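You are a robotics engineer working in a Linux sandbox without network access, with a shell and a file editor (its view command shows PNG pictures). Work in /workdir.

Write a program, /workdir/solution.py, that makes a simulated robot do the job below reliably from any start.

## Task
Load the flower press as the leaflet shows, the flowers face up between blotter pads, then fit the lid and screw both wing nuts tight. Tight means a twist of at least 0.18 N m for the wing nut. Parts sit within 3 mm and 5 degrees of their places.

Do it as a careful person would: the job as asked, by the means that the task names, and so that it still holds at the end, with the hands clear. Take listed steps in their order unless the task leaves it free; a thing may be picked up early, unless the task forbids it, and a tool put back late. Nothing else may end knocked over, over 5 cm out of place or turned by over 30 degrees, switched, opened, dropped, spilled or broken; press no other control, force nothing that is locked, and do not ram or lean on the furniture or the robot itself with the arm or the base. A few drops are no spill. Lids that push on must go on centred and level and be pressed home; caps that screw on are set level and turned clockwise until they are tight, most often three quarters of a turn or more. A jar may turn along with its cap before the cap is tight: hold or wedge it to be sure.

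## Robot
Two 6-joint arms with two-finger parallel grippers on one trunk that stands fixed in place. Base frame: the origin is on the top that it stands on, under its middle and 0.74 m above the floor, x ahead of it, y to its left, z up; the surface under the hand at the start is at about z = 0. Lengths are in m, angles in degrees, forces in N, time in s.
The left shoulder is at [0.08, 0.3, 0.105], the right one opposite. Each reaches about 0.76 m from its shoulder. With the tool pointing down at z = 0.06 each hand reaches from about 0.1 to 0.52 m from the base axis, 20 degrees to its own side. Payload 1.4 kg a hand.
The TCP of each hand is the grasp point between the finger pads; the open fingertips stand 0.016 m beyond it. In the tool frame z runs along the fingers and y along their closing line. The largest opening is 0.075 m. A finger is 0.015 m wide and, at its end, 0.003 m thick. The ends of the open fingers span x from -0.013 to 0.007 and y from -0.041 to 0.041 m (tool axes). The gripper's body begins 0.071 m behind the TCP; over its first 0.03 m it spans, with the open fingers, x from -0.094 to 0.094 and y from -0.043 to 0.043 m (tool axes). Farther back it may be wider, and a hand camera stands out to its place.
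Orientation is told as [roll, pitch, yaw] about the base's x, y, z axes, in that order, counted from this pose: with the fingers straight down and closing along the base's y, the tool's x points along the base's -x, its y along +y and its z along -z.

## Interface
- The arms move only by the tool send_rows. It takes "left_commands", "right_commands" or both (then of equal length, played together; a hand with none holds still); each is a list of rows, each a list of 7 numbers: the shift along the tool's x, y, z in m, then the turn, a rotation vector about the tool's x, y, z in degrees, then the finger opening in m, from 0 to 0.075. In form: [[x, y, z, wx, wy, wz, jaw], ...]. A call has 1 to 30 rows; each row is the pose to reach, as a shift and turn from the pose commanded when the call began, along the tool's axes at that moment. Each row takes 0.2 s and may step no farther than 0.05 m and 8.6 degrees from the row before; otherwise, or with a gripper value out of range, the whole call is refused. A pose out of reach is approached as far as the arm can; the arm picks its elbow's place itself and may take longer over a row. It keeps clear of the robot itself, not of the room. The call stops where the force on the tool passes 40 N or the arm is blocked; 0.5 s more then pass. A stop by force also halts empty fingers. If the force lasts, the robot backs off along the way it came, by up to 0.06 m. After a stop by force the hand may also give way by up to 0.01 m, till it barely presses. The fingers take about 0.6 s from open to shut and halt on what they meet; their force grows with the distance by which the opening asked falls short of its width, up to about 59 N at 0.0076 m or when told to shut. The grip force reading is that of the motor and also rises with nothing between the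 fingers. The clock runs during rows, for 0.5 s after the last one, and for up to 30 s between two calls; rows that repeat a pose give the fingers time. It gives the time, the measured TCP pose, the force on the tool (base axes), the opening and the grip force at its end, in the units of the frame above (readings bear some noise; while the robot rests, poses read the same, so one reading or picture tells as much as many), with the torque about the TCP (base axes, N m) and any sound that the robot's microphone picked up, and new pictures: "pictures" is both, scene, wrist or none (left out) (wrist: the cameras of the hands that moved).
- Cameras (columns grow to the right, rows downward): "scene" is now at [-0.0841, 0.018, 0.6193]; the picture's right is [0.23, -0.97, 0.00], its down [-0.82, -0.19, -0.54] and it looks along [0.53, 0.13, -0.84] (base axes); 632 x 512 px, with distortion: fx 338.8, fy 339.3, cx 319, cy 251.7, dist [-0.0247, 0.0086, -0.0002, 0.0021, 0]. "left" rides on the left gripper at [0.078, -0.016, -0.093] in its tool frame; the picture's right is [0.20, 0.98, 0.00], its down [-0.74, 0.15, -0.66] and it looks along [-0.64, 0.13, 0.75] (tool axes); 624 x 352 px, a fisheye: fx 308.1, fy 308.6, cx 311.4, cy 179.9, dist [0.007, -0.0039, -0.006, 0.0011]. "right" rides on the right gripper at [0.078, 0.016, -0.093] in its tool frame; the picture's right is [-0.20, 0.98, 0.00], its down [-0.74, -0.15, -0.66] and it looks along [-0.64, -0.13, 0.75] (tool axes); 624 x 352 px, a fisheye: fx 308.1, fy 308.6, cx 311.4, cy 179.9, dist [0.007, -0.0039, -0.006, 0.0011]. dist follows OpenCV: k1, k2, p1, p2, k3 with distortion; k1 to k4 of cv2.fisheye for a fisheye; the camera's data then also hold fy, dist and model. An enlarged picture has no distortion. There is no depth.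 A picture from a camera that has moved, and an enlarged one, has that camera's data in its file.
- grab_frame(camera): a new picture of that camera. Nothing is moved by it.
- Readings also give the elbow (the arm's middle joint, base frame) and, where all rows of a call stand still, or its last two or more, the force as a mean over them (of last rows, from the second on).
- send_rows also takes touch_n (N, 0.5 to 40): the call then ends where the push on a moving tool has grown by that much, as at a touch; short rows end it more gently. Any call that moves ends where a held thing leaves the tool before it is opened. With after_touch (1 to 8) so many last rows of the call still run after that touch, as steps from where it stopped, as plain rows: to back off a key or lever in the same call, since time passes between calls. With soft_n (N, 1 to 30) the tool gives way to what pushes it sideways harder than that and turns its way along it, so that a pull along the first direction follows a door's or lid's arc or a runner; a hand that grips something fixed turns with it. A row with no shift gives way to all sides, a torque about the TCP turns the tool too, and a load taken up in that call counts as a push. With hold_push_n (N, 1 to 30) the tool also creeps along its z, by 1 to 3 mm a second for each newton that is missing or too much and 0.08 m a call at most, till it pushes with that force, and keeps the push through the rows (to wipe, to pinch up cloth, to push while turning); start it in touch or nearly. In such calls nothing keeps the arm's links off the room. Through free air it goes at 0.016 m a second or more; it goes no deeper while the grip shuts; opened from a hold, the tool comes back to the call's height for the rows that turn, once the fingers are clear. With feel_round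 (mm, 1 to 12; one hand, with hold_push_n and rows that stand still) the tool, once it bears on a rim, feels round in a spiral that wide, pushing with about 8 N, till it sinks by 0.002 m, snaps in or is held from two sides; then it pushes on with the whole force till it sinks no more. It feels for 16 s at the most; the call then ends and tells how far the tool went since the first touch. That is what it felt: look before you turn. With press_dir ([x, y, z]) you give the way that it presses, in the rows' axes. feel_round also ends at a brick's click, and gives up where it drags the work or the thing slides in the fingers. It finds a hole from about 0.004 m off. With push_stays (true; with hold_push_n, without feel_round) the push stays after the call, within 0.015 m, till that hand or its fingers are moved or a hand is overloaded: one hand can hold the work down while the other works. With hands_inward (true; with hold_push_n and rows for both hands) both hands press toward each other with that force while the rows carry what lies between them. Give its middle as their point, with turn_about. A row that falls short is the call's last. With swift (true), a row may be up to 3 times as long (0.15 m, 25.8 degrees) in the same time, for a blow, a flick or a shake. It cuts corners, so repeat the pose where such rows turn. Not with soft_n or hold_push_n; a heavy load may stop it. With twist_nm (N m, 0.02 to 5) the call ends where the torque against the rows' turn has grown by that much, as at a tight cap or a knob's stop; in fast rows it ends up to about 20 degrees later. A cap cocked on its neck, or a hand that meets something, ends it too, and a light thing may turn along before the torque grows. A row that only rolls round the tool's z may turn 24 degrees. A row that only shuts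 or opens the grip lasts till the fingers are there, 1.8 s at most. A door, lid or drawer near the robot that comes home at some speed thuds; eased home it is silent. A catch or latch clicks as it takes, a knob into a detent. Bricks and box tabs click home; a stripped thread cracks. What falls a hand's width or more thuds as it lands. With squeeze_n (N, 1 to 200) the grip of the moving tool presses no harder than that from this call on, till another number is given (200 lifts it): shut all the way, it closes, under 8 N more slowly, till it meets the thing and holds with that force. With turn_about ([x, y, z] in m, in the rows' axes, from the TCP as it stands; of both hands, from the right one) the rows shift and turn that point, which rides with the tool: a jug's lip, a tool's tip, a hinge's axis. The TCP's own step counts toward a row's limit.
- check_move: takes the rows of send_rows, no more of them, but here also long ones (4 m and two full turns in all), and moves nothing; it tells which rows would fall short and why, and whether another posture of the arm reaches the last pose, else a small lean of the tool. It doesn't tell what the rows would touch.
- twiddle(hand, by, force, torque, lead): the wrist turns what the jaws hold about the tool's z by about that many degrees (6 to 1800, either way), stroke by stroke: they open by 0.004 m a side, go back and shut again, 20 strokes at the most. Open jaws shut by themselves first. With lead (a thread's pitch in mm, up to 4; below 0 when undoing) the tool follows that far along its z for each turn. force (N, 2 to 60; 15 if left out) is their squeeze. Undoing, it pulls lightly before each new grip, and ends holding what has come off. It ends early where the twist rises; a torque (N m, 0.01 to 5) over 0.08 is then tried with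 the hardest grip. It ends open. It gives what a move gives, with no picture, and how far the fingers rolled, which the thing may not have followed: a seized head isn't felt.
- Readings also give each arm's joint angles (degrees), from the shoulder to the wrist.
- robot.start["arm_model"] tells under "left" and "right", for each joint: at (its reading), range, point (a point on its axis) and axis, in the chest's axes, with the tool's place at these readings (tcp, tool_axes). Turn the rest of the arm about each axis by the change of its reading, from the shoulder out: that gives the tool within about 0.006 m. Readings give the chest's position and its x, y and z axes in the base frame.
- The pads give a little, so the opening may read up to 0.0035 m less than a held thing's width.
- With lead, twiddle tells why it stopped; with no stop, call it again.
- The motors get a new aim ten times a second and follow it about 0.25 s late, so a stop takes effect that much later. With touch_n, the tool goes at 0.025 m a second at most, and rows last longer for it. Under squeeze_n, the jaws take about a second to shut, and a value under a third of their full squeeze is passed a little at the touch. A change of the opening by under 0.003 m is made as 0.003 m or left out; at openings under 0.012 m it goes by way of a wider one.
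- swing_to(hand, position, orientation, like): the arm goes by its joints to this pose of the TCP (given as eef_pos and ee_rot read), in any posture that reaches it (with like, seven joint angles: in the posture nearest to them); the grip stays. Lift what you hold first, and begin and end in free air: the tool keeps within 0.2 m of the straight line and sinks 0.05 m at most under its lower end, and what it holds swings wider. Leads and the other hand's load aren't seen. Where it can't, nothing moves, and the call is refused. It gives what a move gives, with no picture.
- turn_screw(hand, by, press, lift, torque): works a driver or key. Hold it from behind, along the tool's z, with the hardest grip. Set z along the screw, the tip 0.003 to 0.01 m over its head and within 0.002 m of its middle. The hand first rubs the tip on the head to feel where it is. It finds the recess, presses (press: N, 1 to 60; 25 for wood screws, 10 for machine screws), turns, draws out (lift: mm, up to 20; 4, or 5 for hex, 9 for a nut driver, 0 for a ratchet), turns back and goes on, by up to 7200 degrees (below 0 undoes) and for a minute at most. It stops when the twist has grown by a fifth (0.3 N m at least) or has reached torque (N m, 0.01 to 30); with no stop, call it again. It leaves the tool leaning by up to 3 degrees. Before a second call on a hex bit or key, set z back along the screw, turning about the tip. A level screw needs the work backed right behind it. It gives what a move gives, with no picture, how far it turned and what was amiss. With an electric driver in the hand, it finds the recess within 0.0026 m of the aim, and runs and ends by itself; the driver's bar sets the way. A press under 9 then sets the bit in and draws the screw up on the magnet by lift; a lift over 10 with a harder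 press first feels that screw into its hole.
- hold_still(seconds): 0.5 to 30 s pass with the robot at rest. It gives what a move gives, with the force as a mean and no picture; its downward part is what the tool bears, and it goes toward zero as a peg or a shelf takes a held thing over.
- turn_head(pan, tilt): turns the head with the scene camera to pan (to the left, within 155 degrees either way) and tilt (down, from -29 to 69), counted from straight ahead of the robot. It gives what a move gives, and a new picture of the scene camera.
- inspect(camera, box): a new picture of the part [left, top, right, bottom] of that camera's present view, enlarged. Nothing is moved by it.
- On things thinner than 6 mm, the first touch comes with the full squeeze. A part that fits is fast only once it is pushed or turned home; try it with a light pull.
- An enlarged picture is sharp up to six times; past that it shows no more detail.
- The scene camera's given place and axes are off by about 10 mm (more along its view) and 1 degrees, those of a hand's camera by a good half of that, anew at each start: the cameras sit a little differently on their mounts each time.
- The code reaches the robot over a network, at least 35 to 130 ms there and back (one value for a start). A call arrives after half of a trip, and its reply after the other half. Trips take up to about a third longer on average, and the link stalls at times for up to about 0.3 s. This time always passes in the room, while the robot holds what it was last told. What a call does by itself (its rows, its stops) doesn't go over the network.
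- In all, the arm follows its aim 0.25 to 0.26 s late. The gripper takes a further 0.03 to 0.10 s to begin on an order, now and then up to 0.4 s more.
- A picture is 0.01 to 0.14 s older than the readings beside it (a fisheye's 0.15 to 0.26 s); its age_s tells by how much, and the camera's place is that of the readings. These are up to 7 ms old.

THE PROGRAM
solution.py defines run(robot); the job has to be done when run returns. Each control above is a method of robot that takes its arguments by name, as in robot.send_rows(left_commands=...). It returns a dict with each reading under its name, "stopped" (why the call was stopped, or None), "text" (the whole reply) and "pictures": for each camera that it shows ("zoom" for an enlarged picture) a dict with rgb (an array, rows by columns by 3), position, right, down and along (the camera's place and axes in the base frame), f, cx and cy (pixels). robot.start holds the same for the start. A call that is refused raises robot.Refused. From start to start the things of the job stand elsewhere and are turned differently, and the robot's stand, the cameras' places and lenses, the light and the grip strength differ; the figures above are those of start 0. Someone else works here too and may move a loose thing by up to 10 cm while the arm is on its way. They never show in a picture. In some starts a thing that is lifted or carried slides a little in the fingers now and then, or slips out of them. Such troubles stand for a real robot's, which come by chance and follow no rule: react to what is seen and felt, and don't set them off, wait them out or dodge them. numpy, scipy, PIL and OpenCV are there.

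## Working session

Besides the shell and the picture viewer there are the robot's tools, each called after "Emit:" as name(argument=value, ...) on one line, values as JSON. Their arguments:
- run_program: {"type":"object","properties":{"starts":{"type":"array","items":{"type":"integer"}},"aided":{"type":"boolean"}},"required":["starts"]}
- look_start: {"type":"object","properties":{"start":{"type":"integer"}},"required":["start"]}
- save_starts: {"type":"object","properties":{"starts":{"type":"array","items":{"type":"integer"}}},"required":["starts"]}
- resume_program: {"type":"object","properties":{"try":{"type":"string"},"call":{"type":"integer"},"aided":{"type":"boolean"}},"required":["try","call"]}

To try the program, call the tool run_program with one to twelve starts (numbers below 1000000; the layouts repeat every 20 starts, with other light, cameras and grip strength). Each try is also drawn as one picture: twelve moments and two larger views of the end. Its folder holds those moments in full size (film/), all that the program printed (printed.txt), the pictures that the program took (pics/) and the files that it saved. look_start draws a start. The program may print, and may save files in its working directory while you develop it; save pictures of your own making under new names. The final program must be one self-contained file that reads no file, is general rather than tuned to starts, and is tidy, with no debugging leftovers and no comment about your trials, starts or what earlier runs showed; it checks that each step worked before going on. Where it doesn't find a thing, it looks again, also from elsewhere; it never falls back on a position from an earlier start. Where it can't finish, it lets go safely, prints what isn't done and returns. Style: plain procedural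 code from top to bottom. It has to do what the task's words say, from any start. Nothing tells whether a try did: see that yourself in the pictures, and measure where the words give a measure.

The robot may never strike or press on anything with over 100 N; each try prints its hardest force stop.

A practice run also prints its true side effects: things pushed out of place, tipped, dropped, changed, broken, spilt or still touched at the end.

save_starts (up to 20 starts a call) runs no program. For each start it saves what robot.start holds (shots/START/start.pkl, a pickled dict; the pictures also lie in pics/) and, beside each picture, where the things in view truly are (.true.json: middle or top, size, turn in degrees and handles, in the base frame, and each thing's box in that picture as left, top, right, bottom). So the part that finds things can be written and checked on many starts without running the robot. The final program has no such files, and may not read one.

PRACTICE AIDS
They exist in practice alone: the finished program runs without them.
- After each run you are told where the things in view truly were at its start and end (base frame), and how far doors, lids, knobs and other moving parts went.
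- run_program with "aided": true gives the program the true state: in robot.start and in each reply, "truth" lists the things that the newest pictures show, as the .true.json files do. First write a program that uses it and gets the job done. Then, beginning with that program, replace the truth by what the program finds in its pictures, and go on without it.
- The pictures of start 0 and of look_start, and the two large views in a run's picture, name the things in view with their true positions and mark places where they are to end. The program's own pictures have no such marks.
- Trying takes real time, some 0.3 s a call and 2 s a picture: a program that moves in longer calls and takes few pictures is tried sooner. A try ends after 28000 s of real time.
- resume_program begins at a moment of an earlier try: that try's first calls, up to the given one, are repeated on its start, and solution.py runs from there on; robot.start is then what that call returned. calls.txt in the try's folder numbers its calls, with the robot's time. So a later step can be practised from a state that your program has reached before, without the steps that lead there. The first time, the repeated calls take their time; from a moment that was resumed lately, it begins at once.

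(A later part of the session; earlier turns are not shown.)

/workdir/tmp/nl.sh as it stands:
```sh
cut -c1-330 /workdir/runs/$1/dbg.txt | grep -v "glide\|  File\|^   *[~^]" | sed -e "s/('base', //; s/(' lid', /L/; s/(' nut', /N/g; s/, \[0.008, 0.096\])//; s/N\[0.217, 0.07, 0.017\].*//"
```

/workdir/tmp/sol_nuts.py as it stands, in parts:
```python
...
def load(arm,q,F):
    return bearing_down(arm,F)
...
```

```bash
cd /workdir && tmp/nl.sh 023_start0 | tail -n +221 | grep -v "  miss\| open F\|gripped F\|unloaded F" | sed -e 's/lag \[[^]]*\]//' | cut -c1-215; ls runs/023_start0; tail -5 runs/023_start0/printed.txt
```

```text
[636 1265s]      T [[0.33, 0.126, 0.052], -91.0, 0, L[0.331, 0.125, 0.081], -90.0, 0, [0.074, 0.088]), N[0.329, 0.043, 0.095], 24.0, 0, [0.086, 0.104]), N[0.331, 0.209, 0.097], -17.0, 0, [0.088, 0.106])]
[637 1269s] press F [0.3, 0.5, 17.9] M [0.03, -0.05, -0.05] w 0.0327  yaw 73.4 [332.6  208.69  87.12]
[638 1301s] pressed turn True F [-3.3, 0.8, 15.5] M [0.0, -0.01, 0.15] w 0.0331  yaw -107.0 [332.18 210.52  85.63]
[639 1302s]      T [[0.33, 0.126, 0.052], -91.0, 0, L[0.331, 0.124, 0.08], -91.0, 0, [0.074, 0.086]), N[0.329, 0.043, 0.095], 24.0, 0, [0.086, 0.104]), N[0.331, 0.209, 0.096], 163.0, 0, [0.087, 0.105])]
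[644 1321s] nut 0.99 1.00 [-0.17  0.42  0.63  0.24  0.27  0.17] [334.15 208.04  87.33] yaw 163
[645 1324s]      T [[0.331, 0.126, 0.052], -91.0, 0, L[0.331, 0.124, 0.081], -91.0, 0, [0.074, 0.087]), N[0.329, 0.043, 0.095], 23.0, 0, [0.086, 0.104]), N[0.332, 0.209, 0.096], 162.0, 0, [0.087, 0.105])]
[646 1327s] press F [0.8, 1.1, 17.0] M [0.06, -0.06, -0.02] w 0.0327  yaw 73.2 [333.85 208.48  86.73]
[647 1368s] pressed turn True F [-2.1, 1.9, 16.8] M [-0.13, 0.12, 0.13] w 0.0327  yaw -106.5 [333.82 210.33  85.25]
[648 1369s]      T [[0.331, 0.126, 0.052], -91.0, 0, L[0.332, 0.125, 0.08], -91.0, 0, [0.074, 0.086]), N[0.329, 0.043, 0.095], 23.0, 0, [0.086, 0.104]), N[0.332, 0.209, 0.096], -17.0, 0, [0.087, 0.104])]
[653 1391s] nut 0.99 1.00 [0.93 1.12 0.61 0.26 0.19 0.54] [335.08 209.16  86.82] yaw -16
[654 1395s]      T [[0.331, 0.126, 0.052], -91.0, 0, L[0.331, 0.125, 0.081], -91.0, 0, [0.074, 0.087]), N[0.329, 0.043, 0.095], 23.0, 0, [0.086, 0.104]), N[0.332, 0.209, 0.096], -17.0, 0, [0.087, 0.105])]
[655 1401s] press F [2.2, -0.1, 19.1] M [0.03, 0.0, -0.04] w 0.0327  yaw 74.0 [333.47 208.39  86.25]
[656 1441s] pressed turn True F [-1.4, -0.4, 16.6] M [-0.08, -0.14, 0.18] w 0.0327  yaw -106.5 [333.26 211.61  84.94]
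[657 1442s]      T [[0.331, 0.126, 0.052], -91.0, 0, L[0.331, 0.125, 0.08], -91.0, 0, [0.073, 0.086]), N[0.329, 0.043, 0.095], 23.0, 0, [0.086, 0.104]), N[0.332, 0.209, 0.095], 163.0, 0, [0.086, 0.104])]
[662 1459s] nut 0.99 1.00 [-0.24  0.37  0.61  0.22  0.27  1.59] [334.84 209.53  86.31] yaw 165
[663 1463s]      T [[0.331, 0.126, 0.052], -91.0, 0, L[0.332, 0.125, 0.08], -92.0, 0, [0.074, 0.087]), N[0.329, 0.043, 0.095], 24.0, 0, [0.086, 0.104]), N[0.333, 0.209, 0.095], 164.0, 0, [0.086, 0.104])]
[664 1468s] press F [0.5, 0.1, 19.9] M [0.02, -0.13, -0.02] w 0.0327  yaw 73.6 [335.32 210.01  85.74]
[665 1478s] !! call 665 send_rows stopped in row 7 (left hand): the torque grew by the amount asked; the commanded pose is now the measured one []
[665 1478s] pressed turn False F [-0.4, 1.1, 2.5] M [-0.23, -0.06, -0.09] w 0.0327  yaw 33.5 [336.72 210.7   86.18]
[666 1480s]      T [[0.331, 0.126, 0.052], -91.0, 0, L[0.331, 0.125, 0.08], -91.0, 0, [0.074, 0.086]), N[0.329, 0.043, 0.095], 24.0, 0, [0.086, 0.104]), N[0.333, 0.209, 0.095], 127.0, 0, [0.086, 0.104])]
[669 1492s] up F [0.0, 0.3, 0.0] M [0.02, -0.04, -0.1] w 0.0597  yaw 33.5 [336.17 210.78  89.49]
[670 1492s] in step F [0.1, 0.3, -1.4] M [-0.02, -0.04, 0.0] w 0.0597  yaw 33.5 [335.97 210.76  89.6 ]
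[672 1495s] nut 0.99 0.98 [ 2.04 -2.99  0.64  0.23 -0.1   1.37] [336.89 206.54  86.23] yaw 127
[674 1497s] nut 0.99 0.96 [-0.34 -0.42  0.6   0.29 -0.04 -0.23] [336.55 206.12  86.19] yaw 126
[676 1504s] press 8 F [3.0, 0.4, 11.8] M [0.03, 0.03, -0.01] w 0.0331  yaw 36.4 [337.81 206.4   89.69]
[677 1507s] press 16 F [1.1, 0.1, 18.0] M [-0.01, -0.04, 0.02] w 0.0327  yaw 36.4 [337.7  206.64  85.83]
[678 1511s] push 3 F [-0.1, -0.9, 18.6] M [0.03, -0.06, 0.41] w 0.0327  yaw 36.3 [337.88 206.65  85.81]
[679 1512s]      T [[0.332, 0.123, 0.052], -92.0, 0, L[0.332, 0.122, 0.08], -91.0, 0, [0.074, 0.086]), N[0.33, 0.04, 0.095], 22.0, 0, [0.086, 0.104]), N[0.335, 0.206, 0.095], 125.0, 0, [0.086, 0.104])]
[682 1523s] CHECKPOINT round2
[684 1527s] press 0.96 51 [ 4.42 -4.97  0.31 -0.04  0.   -1.53]
[684 1527s]      T [[0.334, 0.12, 0.052], -92.0, 0, L[0.334, 0.118, 0.08], -92.0, 0, [0.074, 0.087]), N[0.331, 0.037, 0.095], 20.0, 0, [0.086, 0.104]), N[0.337, 0.203, 0.095], 125.0, 0, [0.086, 0.104])]
[686 1530s] nut 0.99 1.00 [-1.65  0.06  0.38  0.25 -0.41 20.8 ] [331.37  36.76  86.57] yaw 21
[689 1535s] nut 0.98 0.95 [ 0.46 -0.59  0.27  0.26 -0.01  0.99] [331.82  36.16  86.46] yaw 22
[690 1540s]      T [[0.334, 0.12, 0.052], -92.0, 0, L[0.334, 0.119, 0.08], -92.0, 0, [0.074, 0.087]), N[0.331, 0.037, 0.095], 20.0, 0, [0.086, 0.104]), N[0.337, 0.203, 0.095], 125.0, 0, [0.086, 0.104])]
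[691 1545s] press F [0.9, -0.3, 18.5] M [0.0, -0.07, 0.02] w 0.0141  yaw 20.7 [331.17  37.21  85.07]
[692 1573s] pressed turn True F [-4.4, 2.5, 15.5] M [-0.06, -0.09, 0.15] w 0.0141  yaw -132.0 [333.33  37.91  84.26]
[693 1574s]      T [[0.334, 0.12, 0.052], -92.0, 0, L[0.335, 0.119, 0.08], -92.0, 0, [0.073, 0.086]), N[0.331, 0.037, 0.095], -132.0, 0, [0.086, 0.104]), N[0.337, 0.203, 0.095], 125.0, 0, [0.086, 0.104])]
[698 1596s] nut 0.99 0.94 [ 4.08 -2.19  0.25  0.19  0.08  1.79] [335.9   33.98  86.02] yaw -129
[700 1599s] nut 0.98 0.92 [ 0.13 -0.05  0.19  0.06  0.15  0.34] [336.03  33.93  85.95] yaw -129
[701 1603s]      T [[0.336, 0.117, 0.052], -91.0, 0, L[0.337, 0.116, 0.08], -91.0, 0, [0.074, 0.086]), N[0.335, 0.034, 0.095], -130.0, 0, [0.086, 0.104]), N[0.338, 0.2, 0.095], 127.0, 0, [0.086, 0.104])]
[702 1609s] press F [0.1, 0.0, 17.3] M [0.06, -0.06, 0.01] w 0.0141  yaw 50.9 [336.65  35.74  84.6 ]
[703 1628s] !! call 703 send_rows stopped in row 15 (left hand): the torque grew by the amount asked; the commanded pose is now the measured one []
[703 1628s] pressed turn False F [0.4, 0.0, 4.1] M [0.04, -0.09, -0.14] w 0.0133  yaw -36.5 [335.25  34.88  85.87]
[704 1630s]      T [[0.336, 0.117, 0.052], -91.0, 0, L[0.337, 0.116, 0.08], -91.0, 0, [0.073, 0.086]), N[0.335, 0.034, 0.095], 168.0, 0, [0.086, 0.104]), N[0.338, 0.2, 0.095], 127.0, 0, [0.086, 0.104])]
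[707 1643s] up F [-0.5, 0.7, -1.8] M [-0.1, 0.04, -0.05] w 0.06  yaw -35.5 [332.45  33.58  88.19]
[708 1644s] in step F [-1.9, 1.3, -1.0] M [-0.01, 0.02, 0.06] w 0.06  yaw -35.5 [332.27  33.58  88.19]
[710 1650s] nut 0.99 1.00 [ 6.33  7.94  0.55 -0.23 -0.39 24.33] [342.37  41.87  86.07] yaw 168
[712 1653s] nut 0.99 0.88 [0.59 0.55 0.34 0.08 0.01 3.11] [342.96  42.42  85.86] yaw 171
[714 1663s] press 8 F [-1.0, -0.1, 12.5] M [-0.01, -0.08, 0.04] w 0.0141  yaw -11.7 [344.24  40.95  87.61]
[715 1667s] press 16 F [-0.1, 0.3, 19.1] M [-0.02, -0.05, -0.03] w 0.0141  yaw -11.7 [343.73  41.79  84.43]
[716 1671s] push 3 F [-0.6, -0.6, 19.1] M [0.01, -0.05, 0.18] w 0.0141  yaw -13.0 [344.03  42.57  84.4 ]
[717 1675s] push 4 F [1.3, -0.6, 19.1] M [0.03, -0.01, 0.22] w 0.0141  yaw -15.0 [343.6   42.45  84.39]
[718 1680s] push 5 F [-0.4, 0.3, 18.3] M [0.03, -0.02, 0.16] w 0.0141  yaw -18.1 [343.09  42.48  84.26]
[719 1681s]      T [[0.341, 0.125, 0.052], -90.0, 0, L[0.341, 0.124, 0.08], -90.0, 1, [0.073, 0.086]), N[0.341, 0.042, 0.095], 168.0, 0, [0.086, 0.103]), N[0.341, 0.208, 0.095], 129.0, 0, [0.086, 0.104])]
[720 1685s] push 6 F [1.9, -1.9, 21.0] M [0.08, 0.01, 0.18] w 0.0137  yaw -22.1 [342.7   42.71  84.24]
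[721 1690s] push 7 F [2.2, -2.5, 20.8] M [0.1, 0.0, 0.15] w 0.0133  yaw -27.2 [342.13  42.8   84.23]
[722 1695s] push 8 F [-0.1, -1.3, 20.4] M [0.12, -0.02, 0.2] w 0.0129  yaw -32.9 [341.82  42.67  83.9 ]
[723 1697s]      T [[0.341, 0.125, 0.052], -90.0, 0, L[0.342, 0.124, 0.08], -89.0, 0, [0.073, 0.086]), N[0.341, 0.042, 0.095], 168.0, 0, [0.086, 0.103]), N[0.341, 0.208, 0.095], 129.0, 0, [0.086, 0.104])]
[724 1702s] push 9 F [0.5, -1.6, 20.5] M [-0.02, -0.02, 0.66] w 0.0133  yaw -37.1 [341.6   42.43  83.87]
[725 1703s]      T [[0.341, 0.125, 0.052], -90.0, 0, L[0.342, 0.124, 0.08], -90.0, 0, [0.073, 0.086]), N[0.341, 0.042, 0.095], 168.0, 0, [0.086, 0.103]), N[0.341, 0.208, 0.095], 129.0, 0, [0.086, 0.104])]
[728 1717s] CHECKPOINT round3
[730 1720s] press 0.25 14 [ 0.01 -1.46  0.02  0.    0.01  3.27]
[730 1720s] press 0.82 28 [12.56 -1.31  0.07  0.    0.    3.42]
[736 1726s] press 1.00 58 [-0.08  0.42  0.2  -0.07 -0.   -0.41]
[736 1726s]      T [[0.346, 0.132, 0.052], -89.0, 0, L[0.347, 0.132, 0.08], -88.0, 0, [0.074, 0.087]), N[0.348, 0.049, 0.095], 171.0, 0, [0.086, 0.104]), N[0.344, 0.215, 0.095], 131.0, 0, [0.086, 0.104])]
[738 1730s] nut 0.99 0.81 [ -0.39   0.92   0.34  -0.61   0.47 129.96] [347.25 215.5   85.92] yaw 130
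[741 1735s] nut 0.99 0.97 [-0.19 -0.34  0.7   0.22 -0.1   2.7 ] [347.06 215.16  86.29] yaw 133
[743 1744s] press 12 F [0.3, -0.7, 14.8] M [0.05, 0.0, 0.03] w 0.0327  yaw 40.1 [346.62 216.54  87.01]
[744 1747s] press 25 F [-0.9, 0.5, 25.6] M [-0.04, -0.21, 0.01] w 0.0327  yaw 40.1 [344.5  217.16  80.97]
[745 1751s] push 3 F [0.4, -1.0, 25.6] M [-0.02, -0.13, 0.2] w 0.0327  yaw 38.6 [344.85 217.72  80.95]
[746 1755s] push 4 F [0.2, -0.5, 25.1] M [0.02, -0.15, 0.29] w 0.0327  yaw 37.2 [344.95 218.06  80.93]
[747 1758s] push 5 F [-0.4, -0.8, 24.2] M [-0.02, -0.12, 0.48] w 0.0327  yaw 35.8 [344.91 217.66  80.72]
[748 1760s]      T [[0.346, 0.133, 0.052], -88.0, 0, L[0.347, 0.132, 0.08], -88.0, 0, [0.074, 0.086]), N[0.348, 0.05, 0.095], 171.0, 0, [0.086, 0.103]), N[0.344, 0.216, 0.095], 129.0, 0, [0.086, 0.104])]
[749 1763s] push 6 F [-0.5, -0.6, 23.7] M [-0.06, -0.14, 0.46] w 0.0327  yaw 33.4 [344.95 217.46  80.39]
[750 1768s] push 7 F [1.0, -1.1, 24.1] M [-0.03, -0.14, 0.51] w 0.0327  yaw 29.9 [345.16 217.57  80.39]
[751 1773s] push 8 F [0.1, -0.3, 24.8] M [-0.2, -0.19, 0.28] w 0.0327  yaw 24.6 [346.1  217.69  80.72]
[752 1774s]      T [[0.346, 0.133, 0.052], -89.0, 0, L[0.346, 0.132, 0.079], -88.0, 0, [0.073, 0.086]), N[0.348, 0.05, 0.095], 171.0, 0, [0.086, 0.103]), N[0.344, 0.216, 0.095], 129.0, 0, [0.086, 0.104])]
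[753 1782s] !! call 753 send_rows stopped in row 4 (left hand): the held thing left the tool; the commanded pose is now the measured one []
[753 1782s] push 9 F [1.0, 0.1, 4.6] M [-0.09, 0.08, 0.0] w 0.0133  yaw 16.7 [348.87 216.3   82.91]
[754 1788s] push 10 F [2.4, 0.4, 4.1] M [0.02, 0.12, 0.23] w 0.0133  yaw 8.3 [349.02 216.3   83.69]
[755 1794s] push 11 F [1.2, -0.6, 3.3] M [0.14, 0.18, 0.18] w 0.0133  yaw -1.1 [349.13 216.22  83.87]
[756 1795s]      T [[0.346, 0.133, 0.052], -89.0, 0, L[0.346, 0.133, 0.079], -88.0, 1, [0.071, 0.086]), N[0.348, 0.05, 0.095], 171.0, 0, [0.086, 0.104]), N[0.344, 0.216, 0.095], 160.0, 0, [0.086, 0.104])]
[757 1801s] push 12 F [3.9, -2.0, 4.5] M [0.21, 0.16, 0.2] w 0.0133  yaw -11.7 [348.94 215.81  84.05]
[758 1807s] push 13 F [0.9, -1.9, 4.7] M [0.18, -0.04, 0.16] w 0.0133  yaw -23.1 [348.93 215.41  83.62]
[759 1813s] push 14 F [0.5, -1.8, 5.1] M [0.13, -0.08, 0.34] w 0.0133  yaw -34.7 [350.14 215.06  83.96]
[760 1814s]      T [[0.345, 0.133, 0.052], -89.0, 0, L[0.346, 0.134, 0.079], -89.0, 1, [0.071, 0.086]), N[0.346, 0.05, 0.095], 171.0, 0, [0.086, 0.104]), N[0.344, 0.216, 0.095], 128.0, 0, [0.086, 0.104])]
[761 1820s] push 15 F [-1.5, -0.7, 3.8] M [0.15, -0.17, 0.26] w 0.0141  yaw -47.8 [349.14 215.39  84.31]
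[762 1825s] push 16 F [-2.4, 0.1, 2.6] M [0.11, -0.18, 0.13] w 0.0137  yaw -62.6 [348.47 216.24  84.98]
[763 1831s] push 17 F [-5.4, 1.0, 1.3] M [0.04, 0.01, 0.41] w 0.0133  yaw -77.4 [347.98 216.98  85.44]
[764 1832s]      T [[0.342, 0.135, 0.052], -91.0, 0, L[0.343, 0.135, 0.079], -92.0, 0, [0.073, 0.086]), N[0.34, 0.052, 0.095], 169.0, 0, [0.086, 0.104]), N[0.344, 0.217, 0.095], 126.0, 0, [0.086, 0.104])]
[765 1839s] push 18 F [-5.2, 1.5, 1.7] M [-0.01, -0.02, 0.42] w 0.0133  yaw -93.0 [346.44 219.33  85.37]
[766 1840s]      T [[0.319, 0.14, 0.052], -107.0, 0, L[0.32, 0.14, 0.079], -107.0, 0, [0.073, 0.086]), N[0.295, 0.06, 0.095], 153.0, 0, [0.086, 0.104]), N[0.342, 0.219, 0.095], 110.0, 0, [0.086, 0.104])]
[772 1855s] press 0.00 0 [0. 0. 0. 0. 0. 0.]
[772 1855s] press 0.15 9 [-1.36  4.78 -0.05 -0.   -0.01 -2.04]
[778 1862s] press 1.00 58 [ 1.21  0.93  0.19 -0.04  0.05  0.39]
[778 1862s]      T [[0.334, 0.145, 0.052], -108.0, 0, L[0.335, 0.145, 0.08], -108.0, 0, [0.074, 0.087]), N[0.308, 0.066, 0.095], 152.0, 0, [0.086, 0.104]), N[0.36, 0.224, 0.095], 109.0, 0, [0.086, 0.104])]
[778 1862s] end cpu 11.922337906
calls.txt
ck_nut-1.pkl
ck_nut1.pkl
ck_round0.pkl
ck_round1.pkl
ck_round2.pkl
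ck_round3.pkl
dbg.txt
film
film.png
lags.pkl
log.pkl
pics
printed.txt
solution.py
views
w.pkl
```

```bash
cd /workdir && cat > tmp/n8.py <<'E'
import sys; sys.path.insert(0,'/workdir')
from devrun import *
L=pickle.load(open('runs/023_start0/log.pkl','rb'))
for n,name,kw,r in L:
    if n in (752,): print([t for t in r['truth'] if 'nut' in t['name'] or 'base' in t['name']])
    odd={k:v for k,v in r.items() if not any(k.startswith(p) for p in('left_','right_','chest','head','time','text','stopped','pictures','truth'))}
    if n in (593,665,703,753,724): print(n,odd,r['stopped'])
E
python3 tmp/n8.py; grep -n "^ *\(593\|665\|703\)" runs/023_start0/calls.txt | cut -c1-300
```

```text
593 {"left joints allow a turn about the tool's z of": [140.0, -100.0]} stopped in row 14 (left hand): the torque grew by the amount asked; the commanded pose is now the measured one
665 {"left joints allow a turn about the tool's z of": [180.0, -60.0]} stopped in row 7 (left hand): the torque grew by the amount asked; the commanded pose is now the measured one
703 {"left joints allow a turn about the tool's z of": [130.0, -110.0]} stopped in row 15 (left hand): the torque grew by the amount asked; the commanded pose is now the measured one
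724 {"left joints allow a turn about the tool's z of": [120.0, -120.0]} None
[{'name': 'press base', 'centre': [0.346, 0.133, 0.052], 'size': [0.21, 0.08, 0.088], 'yaw': -89.0, 'tilt': 0, 'foot_top_z': [0.008, 0.096]}, {'name': 'wing nut', 'centre': [0.348, 0.05, 0.095], 'size': [0.034, 0.015, 0.018], 'yaw': 171.0, 'tilt': 0, 'foot_top_z': [0.086, 0.103]}, {'name': 'wing nut', 'centre': [0.344, 0.216, 0.095], 'size': [0.034, 0.015, 0.018], 'yaw': 129.0, 'tilt': 0, 'foot_top_z': [0.086, 0.104]}]
753 {"left joints allow a turn about the tool's z of": [160.0, -80.0]} stopped in row 4 (left hand): the held thing left the tool; the commanded pose is now the measured one
593:593 1591.3 s send_rows
665:665 1748.3 s send_rows
703:703 1826.5 s send_rows
```

View /workdir/runs/023_start0/film.png

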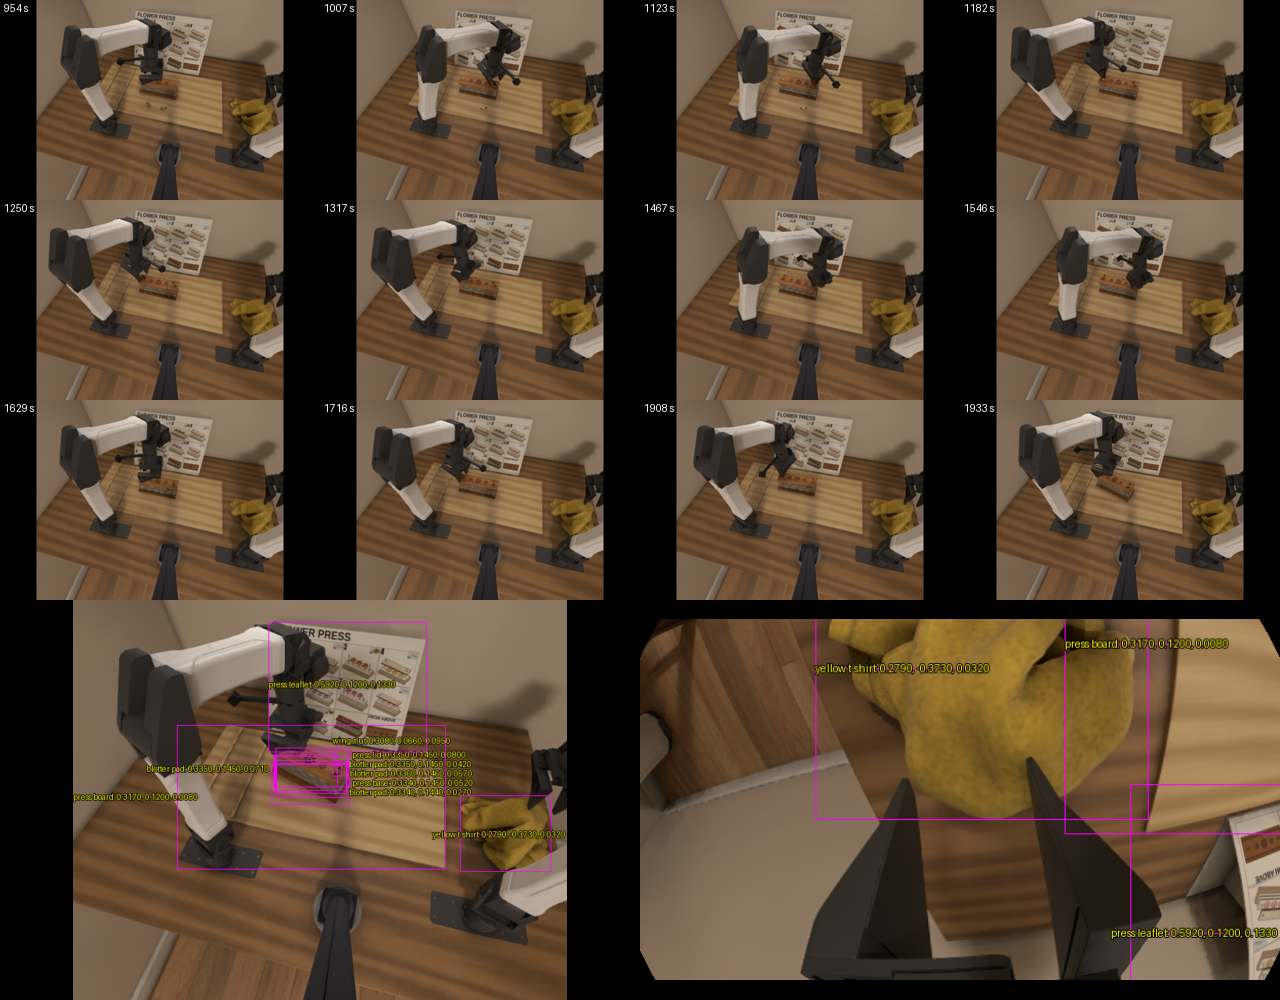

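```bash
cd /workdir && tmp/nl.sh 017_start0 | grep " T \|turn\|stroke" | cut -c1-200 | tail -32
```

```text
[454 3222s]      T {'name': 'wing nut', 'centre': [0.313, 0.206, 0.097], 'yaw': -87.0, 'tilt': 0, 'foot_top_z': [0.088, 0.106]}
[457 3289s] turned 10 F [1.9, -0.1, 0.7] M [0.09, 0.07, 0.1] w 0.0133 lag [ 0.2 -0.1 -0.2  0.   0.3 -0. ] yaw -109.9 [314.17 205.61  86.58]
[460 3311s]      T {'name': 'press base', 'centre': [0.321, 0.123, 0.052], 'yaw': -86.0, 'tilt': 0, 'foot_top_z': [0.008, 0.096]}
[460 3311s]      T {'name': 'press lid', 'centre': [0.323, 0.123, 0.081], 'yaw': -86.0, 'tilt': 1, 'foot_top_z': [0.074, 0.088]}
[460 3311s]      T {'name': 'wing nut', 'centre': [0.316, 0.206, 0.096], 'yaw': 90.0, 'tilt': 0, 'foot_top_z': [0.088, 0.105]}
[462 3373s] turned 11 F [0.5, 0.7, 0.3] M [0.07, 0.03, 0.06] w 0.0137 lag [ 0.2  0.2 -0.6  0.5 -0.8 -0.3] yaw -109.5 [312.97 208.26  86.56]
[465 3397s]      T {'name': 'press base', 'centre': [0.319, 0.124, 0.052], 'yaw': -85.0, 'tilt': 0, 'foot_top_z': [0.008, 0.096]}
[465 3397s]      T {'name': 'press lid', 'centre': [0.32, 0.126, 0.081], 'yaw': -85.0, 'tilt': 1, 'foot_top_z': [0.074, 0.088]}
[465 3397s]      T {'name': 'wing nut', 'centre': [0.311, 0.207, 0.096], 'yaw': -87.0, 'tilt': 0, 'foot_top_z': [0.087, 0.105]}
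[468 3452s] turned 12 F [1.4, -0.8, 0.0] M [0.07, 0.03, 0.02] w 0.0133 lag [ 0.1  0.2 -0.6  0.4  0.4 -0.2] yaw -109.9 [309.97 206.3   86.54]
[471 3473s]      T {'name': 'press base', 'centre': [0.32, 0.124, 0.052], 'yaw': -85.0, 'tilt': 0, 'foot_top_z': [0.008, 0.096]}
[471 3473s]      T {'name': 'press lid', 'centre': [0.321, 0.125, 0.081], 'yaw': -85.0, 'tilt': 1, 'foot_top_z': [0.074, 0.088]}
[471 3473s]      T {'name': 'wing nut', 'centre': [0.312, 0.207, 0.095], 'yaw': 90.0, 'tilt': 0, 'foot_top_z': [0.087, 0.104]}
[473 3525s] turned 13 F [0.4, 2.2, -0.2] M [0.17, 0.06, 0.06] w 0.0137 lag [ 0.2  0.3 -0.6  0.5 -1.3 -0.3] yaw -109.4 [310.06 210.06  86.42]
[476 3546s]      T {'name': 'press base', 'centre': [0.319, 0.125, 0.052], 'yaw': -84.0, 'tilt': 0, 'foot_top_z': [0.008, 0.096]}
[476 3546s]      T {'name': 'press lid', 'centre': [0.32, 0.126, 0.081], 'yaw': -84.0, 'tilt': 1, 'foot_top_z': [0.074, 0.088]}
[476 3546s]      T {'name': 'wing nut', 'centre': [0.31, 0.207, 0.095], 'yaw': -88.0, 'tilt': 0, 'foot_top_z': [0.086, 0.104]}
[479 3585s] turned 14 F [1.8, -1.7, 1.0] M [0.03, 0.05, 0.06] w 0.0133 lag [ 0.3  0.2 -0.5  0.4  0.5  0. ] yaw -110.0 [308.62 207.28  86.46]
[482 3610s]      T {'name': 'press base', 'centre': [0.316, 0.126, 0.052], 'yaw': -83.0, 'tilt': 0, 'foot_top_z': [0.008, 0.096]}
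[482 3610s]      T {'name': 'press lid', 'centre': [0.317, 0.127, 0.082], 'yaw': -83.0, 'tilt': 2, 'foot_top_z': [0.072, 0.092]}
[482 3610s]      T {'name': 'wing nut', 'centre': [0.306, 0.208, 0.094], 'yaw': 87.0, 'tilt': 0, 'foot_top_z': [0.086, 0.103]}
[485 3663s] turned 15 F [1.7, 0.4, 0.3] M [0.12, 0.04, 0.0] w 0.0133 lag [ 0.1 -0.  -0.4  0.3 -0.5 -0.1] yaw -110.0 [309.34 208.3   85.93]
[488 3684s]      T {'name': 'press base', 'centre': [0.316, 0.125, 0.052], 'yaw': -83.0, 'tilt': 0, 'foot_top_z': [0.008, 0.096]}
[488 3684s]      T {'name': 'press lid', 'centre': [0.316, 0.126, 0.085], 'yaw': -83.0, 'tilt': 5, 'foot_top_z': [0.07, 0.101]}
[488 3684s]      T {'name': 'wing nut', 'centre': [0.306, 0.208, 0.094], 'yaw': -115.0, 'tilt': 0, 'foot_top_z': [0.085, 0.103]}
[490 3701s] turned 16 F [0.0, 0.8, 2.4] M [-0.07, -0.06, -0.1] w 0.0133 lag [ 0.6 -1.4  0.5 -0.7 -0.5  0.9] yaw 26.1 [308.12 208.21  86.33]
[491 3703s]      T {'name': 'press base', 'centre': [0.304, 0.125, 0.052], 'yaw': -91.0, 'tilt': 0, 'foot_top_z': [0.008, 0.096]}
[491 3703s]      T {'name': 'press lid', 'centre': [0.304, 0.125, 0.083], 'yaw': -91.0, 'tilt': 3, 'foot_top_z': [0.071, 0.096]}
[491 3703s]      T {'name': 'wing nut', 'centre': [0.306, 0.208, 0.094], 'yaw': -129.0, 'tilt': 0, 'foot_top_z': [0.085, 0.103]}
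[496 3716s]      T {'name': 'press base', 'centre': [0.305, 0.123, 0.052], 'yaw': -91.0, 'tilt': 0, 'foot_top_z': [0.008, 0.096]}
[496 3716s]      T {'name': 'press lid', 'centre': [0.305, 0.125, 0.087], 'yaw': -92.0, 'tilt': 7, 'foot_top_z': [0.069, 0.106]}
[496 3716s]      T {'name': 'wing nut', 'centre': [0.307, 0.206, 0.094], 'yaw': -129.0, 'tilt': 0, 'foot_top_z': [0.085, 0.103]}
```

```bash
cd /workdir && nproc; for r in 018 020; do python3 - <<E
import pickle
L=pickle.load(open('runs/${r}_start0/log.pkl','rb'))
t=[r['truth'] for n,name,kw,r in L if r.get('truth')][-1]
print([x for x in t if 'nut' in x['name']]); import glob; print(sorted(glob.glob('runs/${r}_start0/views/*'))[-2:])
E
done; python3 - <<'E'
import json,glob
for s in range(20):
    f=glob.glob('/workdir/shots/%d/pics/*scene*.true.json'%s)[0]; d=json.load(open(f)); d=d if isinstance(d,list) else d.get('things',d)
    print(s,[(t['centre'],t['yaw'],t['tilt']) for t in d if t['name']=='wing nut'],[(t['centre'][:2],t['yaw']) for t in d if t['name'] in('press base','press board')])
E
```

```text
2
[{'name': 'wing nut', 'centre': [0.327, 0.038, 0.104], 'size': [0.034, 0.015, 0.018], 'yaw': -134.0, 'tilt': 2, 'foot_top_z': [0.095, 0.113]}, {'name': 'wing nut', 'centre': [0.217, 0.07, 0.017], 'size': [0.034, 0.015, 0.018], 'yaw': -70.0, 'tilt': 0, 'foot_top_z': [0.008, 0.026]}]
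['runs/018_start0/views/0389_005_nut.pkl', 'runs/018_start0/views/0399_006_nut.pkl']
[{'name': 'wing nut', 'centre': [0.313, 0.057, 0.092], 'size': [0.034, 0.015, 0.018], 'yaw': 10.0, 'tilt': 121, 'foot_top_z': [0.081, 0.103]}, {'name': 'wing nut', 'centre': [0.217, 0.07, 0.017], 'size': [0.034, 0.015, 0.018], 'yaw': -70.0, 'tilt': 0, 'foot_top_z': [0.008, 0.026]}]
['runs/020_start0/views/0397_006_nut.pkl', 'runs/020_start0/views/0403_007_nut.pkl']
0 [([0.219, 0.153, 0.017], -133.0, 0)] [([0.327, 0.12], -90.0)]
1 [([0.217, 0.17, 0.017], -110.0, 0)] [([0.327, 0.12], -90.0)]
2 [([0.217, 0.238, 0.017], -114.0, 0)] [([0.327, 0.17], -90.0)]
3 [([0.217, 0.17, 0.017], -110.0, 0)] [([0.327, 0.12], -90.0)]
4 [([0.217, 0.17, 0.017], -110.0, 0)] [([0.327, 0.12], -90.0)]
5 [([0.231, 0.183, 0.017], -154.0, 0)] [([0.327, 0.12], -90.0)]
6 [([0.267, 0.22, 0.017], -110.0, 0)] [([0.372, 0.141], 110.0)]
7 [([0.204, 0.154, 0.017], 84.0, 0)] [([0.335, 0.102], -91.0)]
8 [([0.217, 0.17, 0.017], -110.0, 0)] [([0.327, 0.12], -90.0)]
9 [([0.217, 0.17, 0.017], -110.0, 0)] [([0.327, 0.12], -90.0)]
10 [([0.217, 0.17, 0.017], -110.0, 0)] [([0.327, 0.12], -90.0)]
11 [([0.217, 0.17, 0.017], -110.0, 0)] [([0.327, 0.12], -90.0)]
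12 [([0.217, 0.17, 0.017], -110.0, 0)] [([0.327, 0.12], -90.0)]
13 [([0.217, 0.17, 0.017], -110.0, 0)] [([0.327, 0.12], -90.0)]
14 [([0.217, 0.17, 0.017], -110.0, 0)] [([0.327, 0.12], -90.0)]
15 [([0.202, 0.179, 0.017], -12.0, 0)] [([0.327, 0.12], -90.0)]
16 [([0.284, 0.288, 0.017], 118.0, 0)] [([0.377, 0.22], -90.0)]
17 [([0.217, 0.17, 0.017], -110.0, 0)] [([0.327, 0.12], -90.0)]
18 [([0.267, 0.17, 0.017], -110.0, 0)] [([0.377, 0.12], -90.0)]
19 [([0.217, 0.17, 0.017], -110.0, 0)] [([0.327, 0.12], -90.0)]
```

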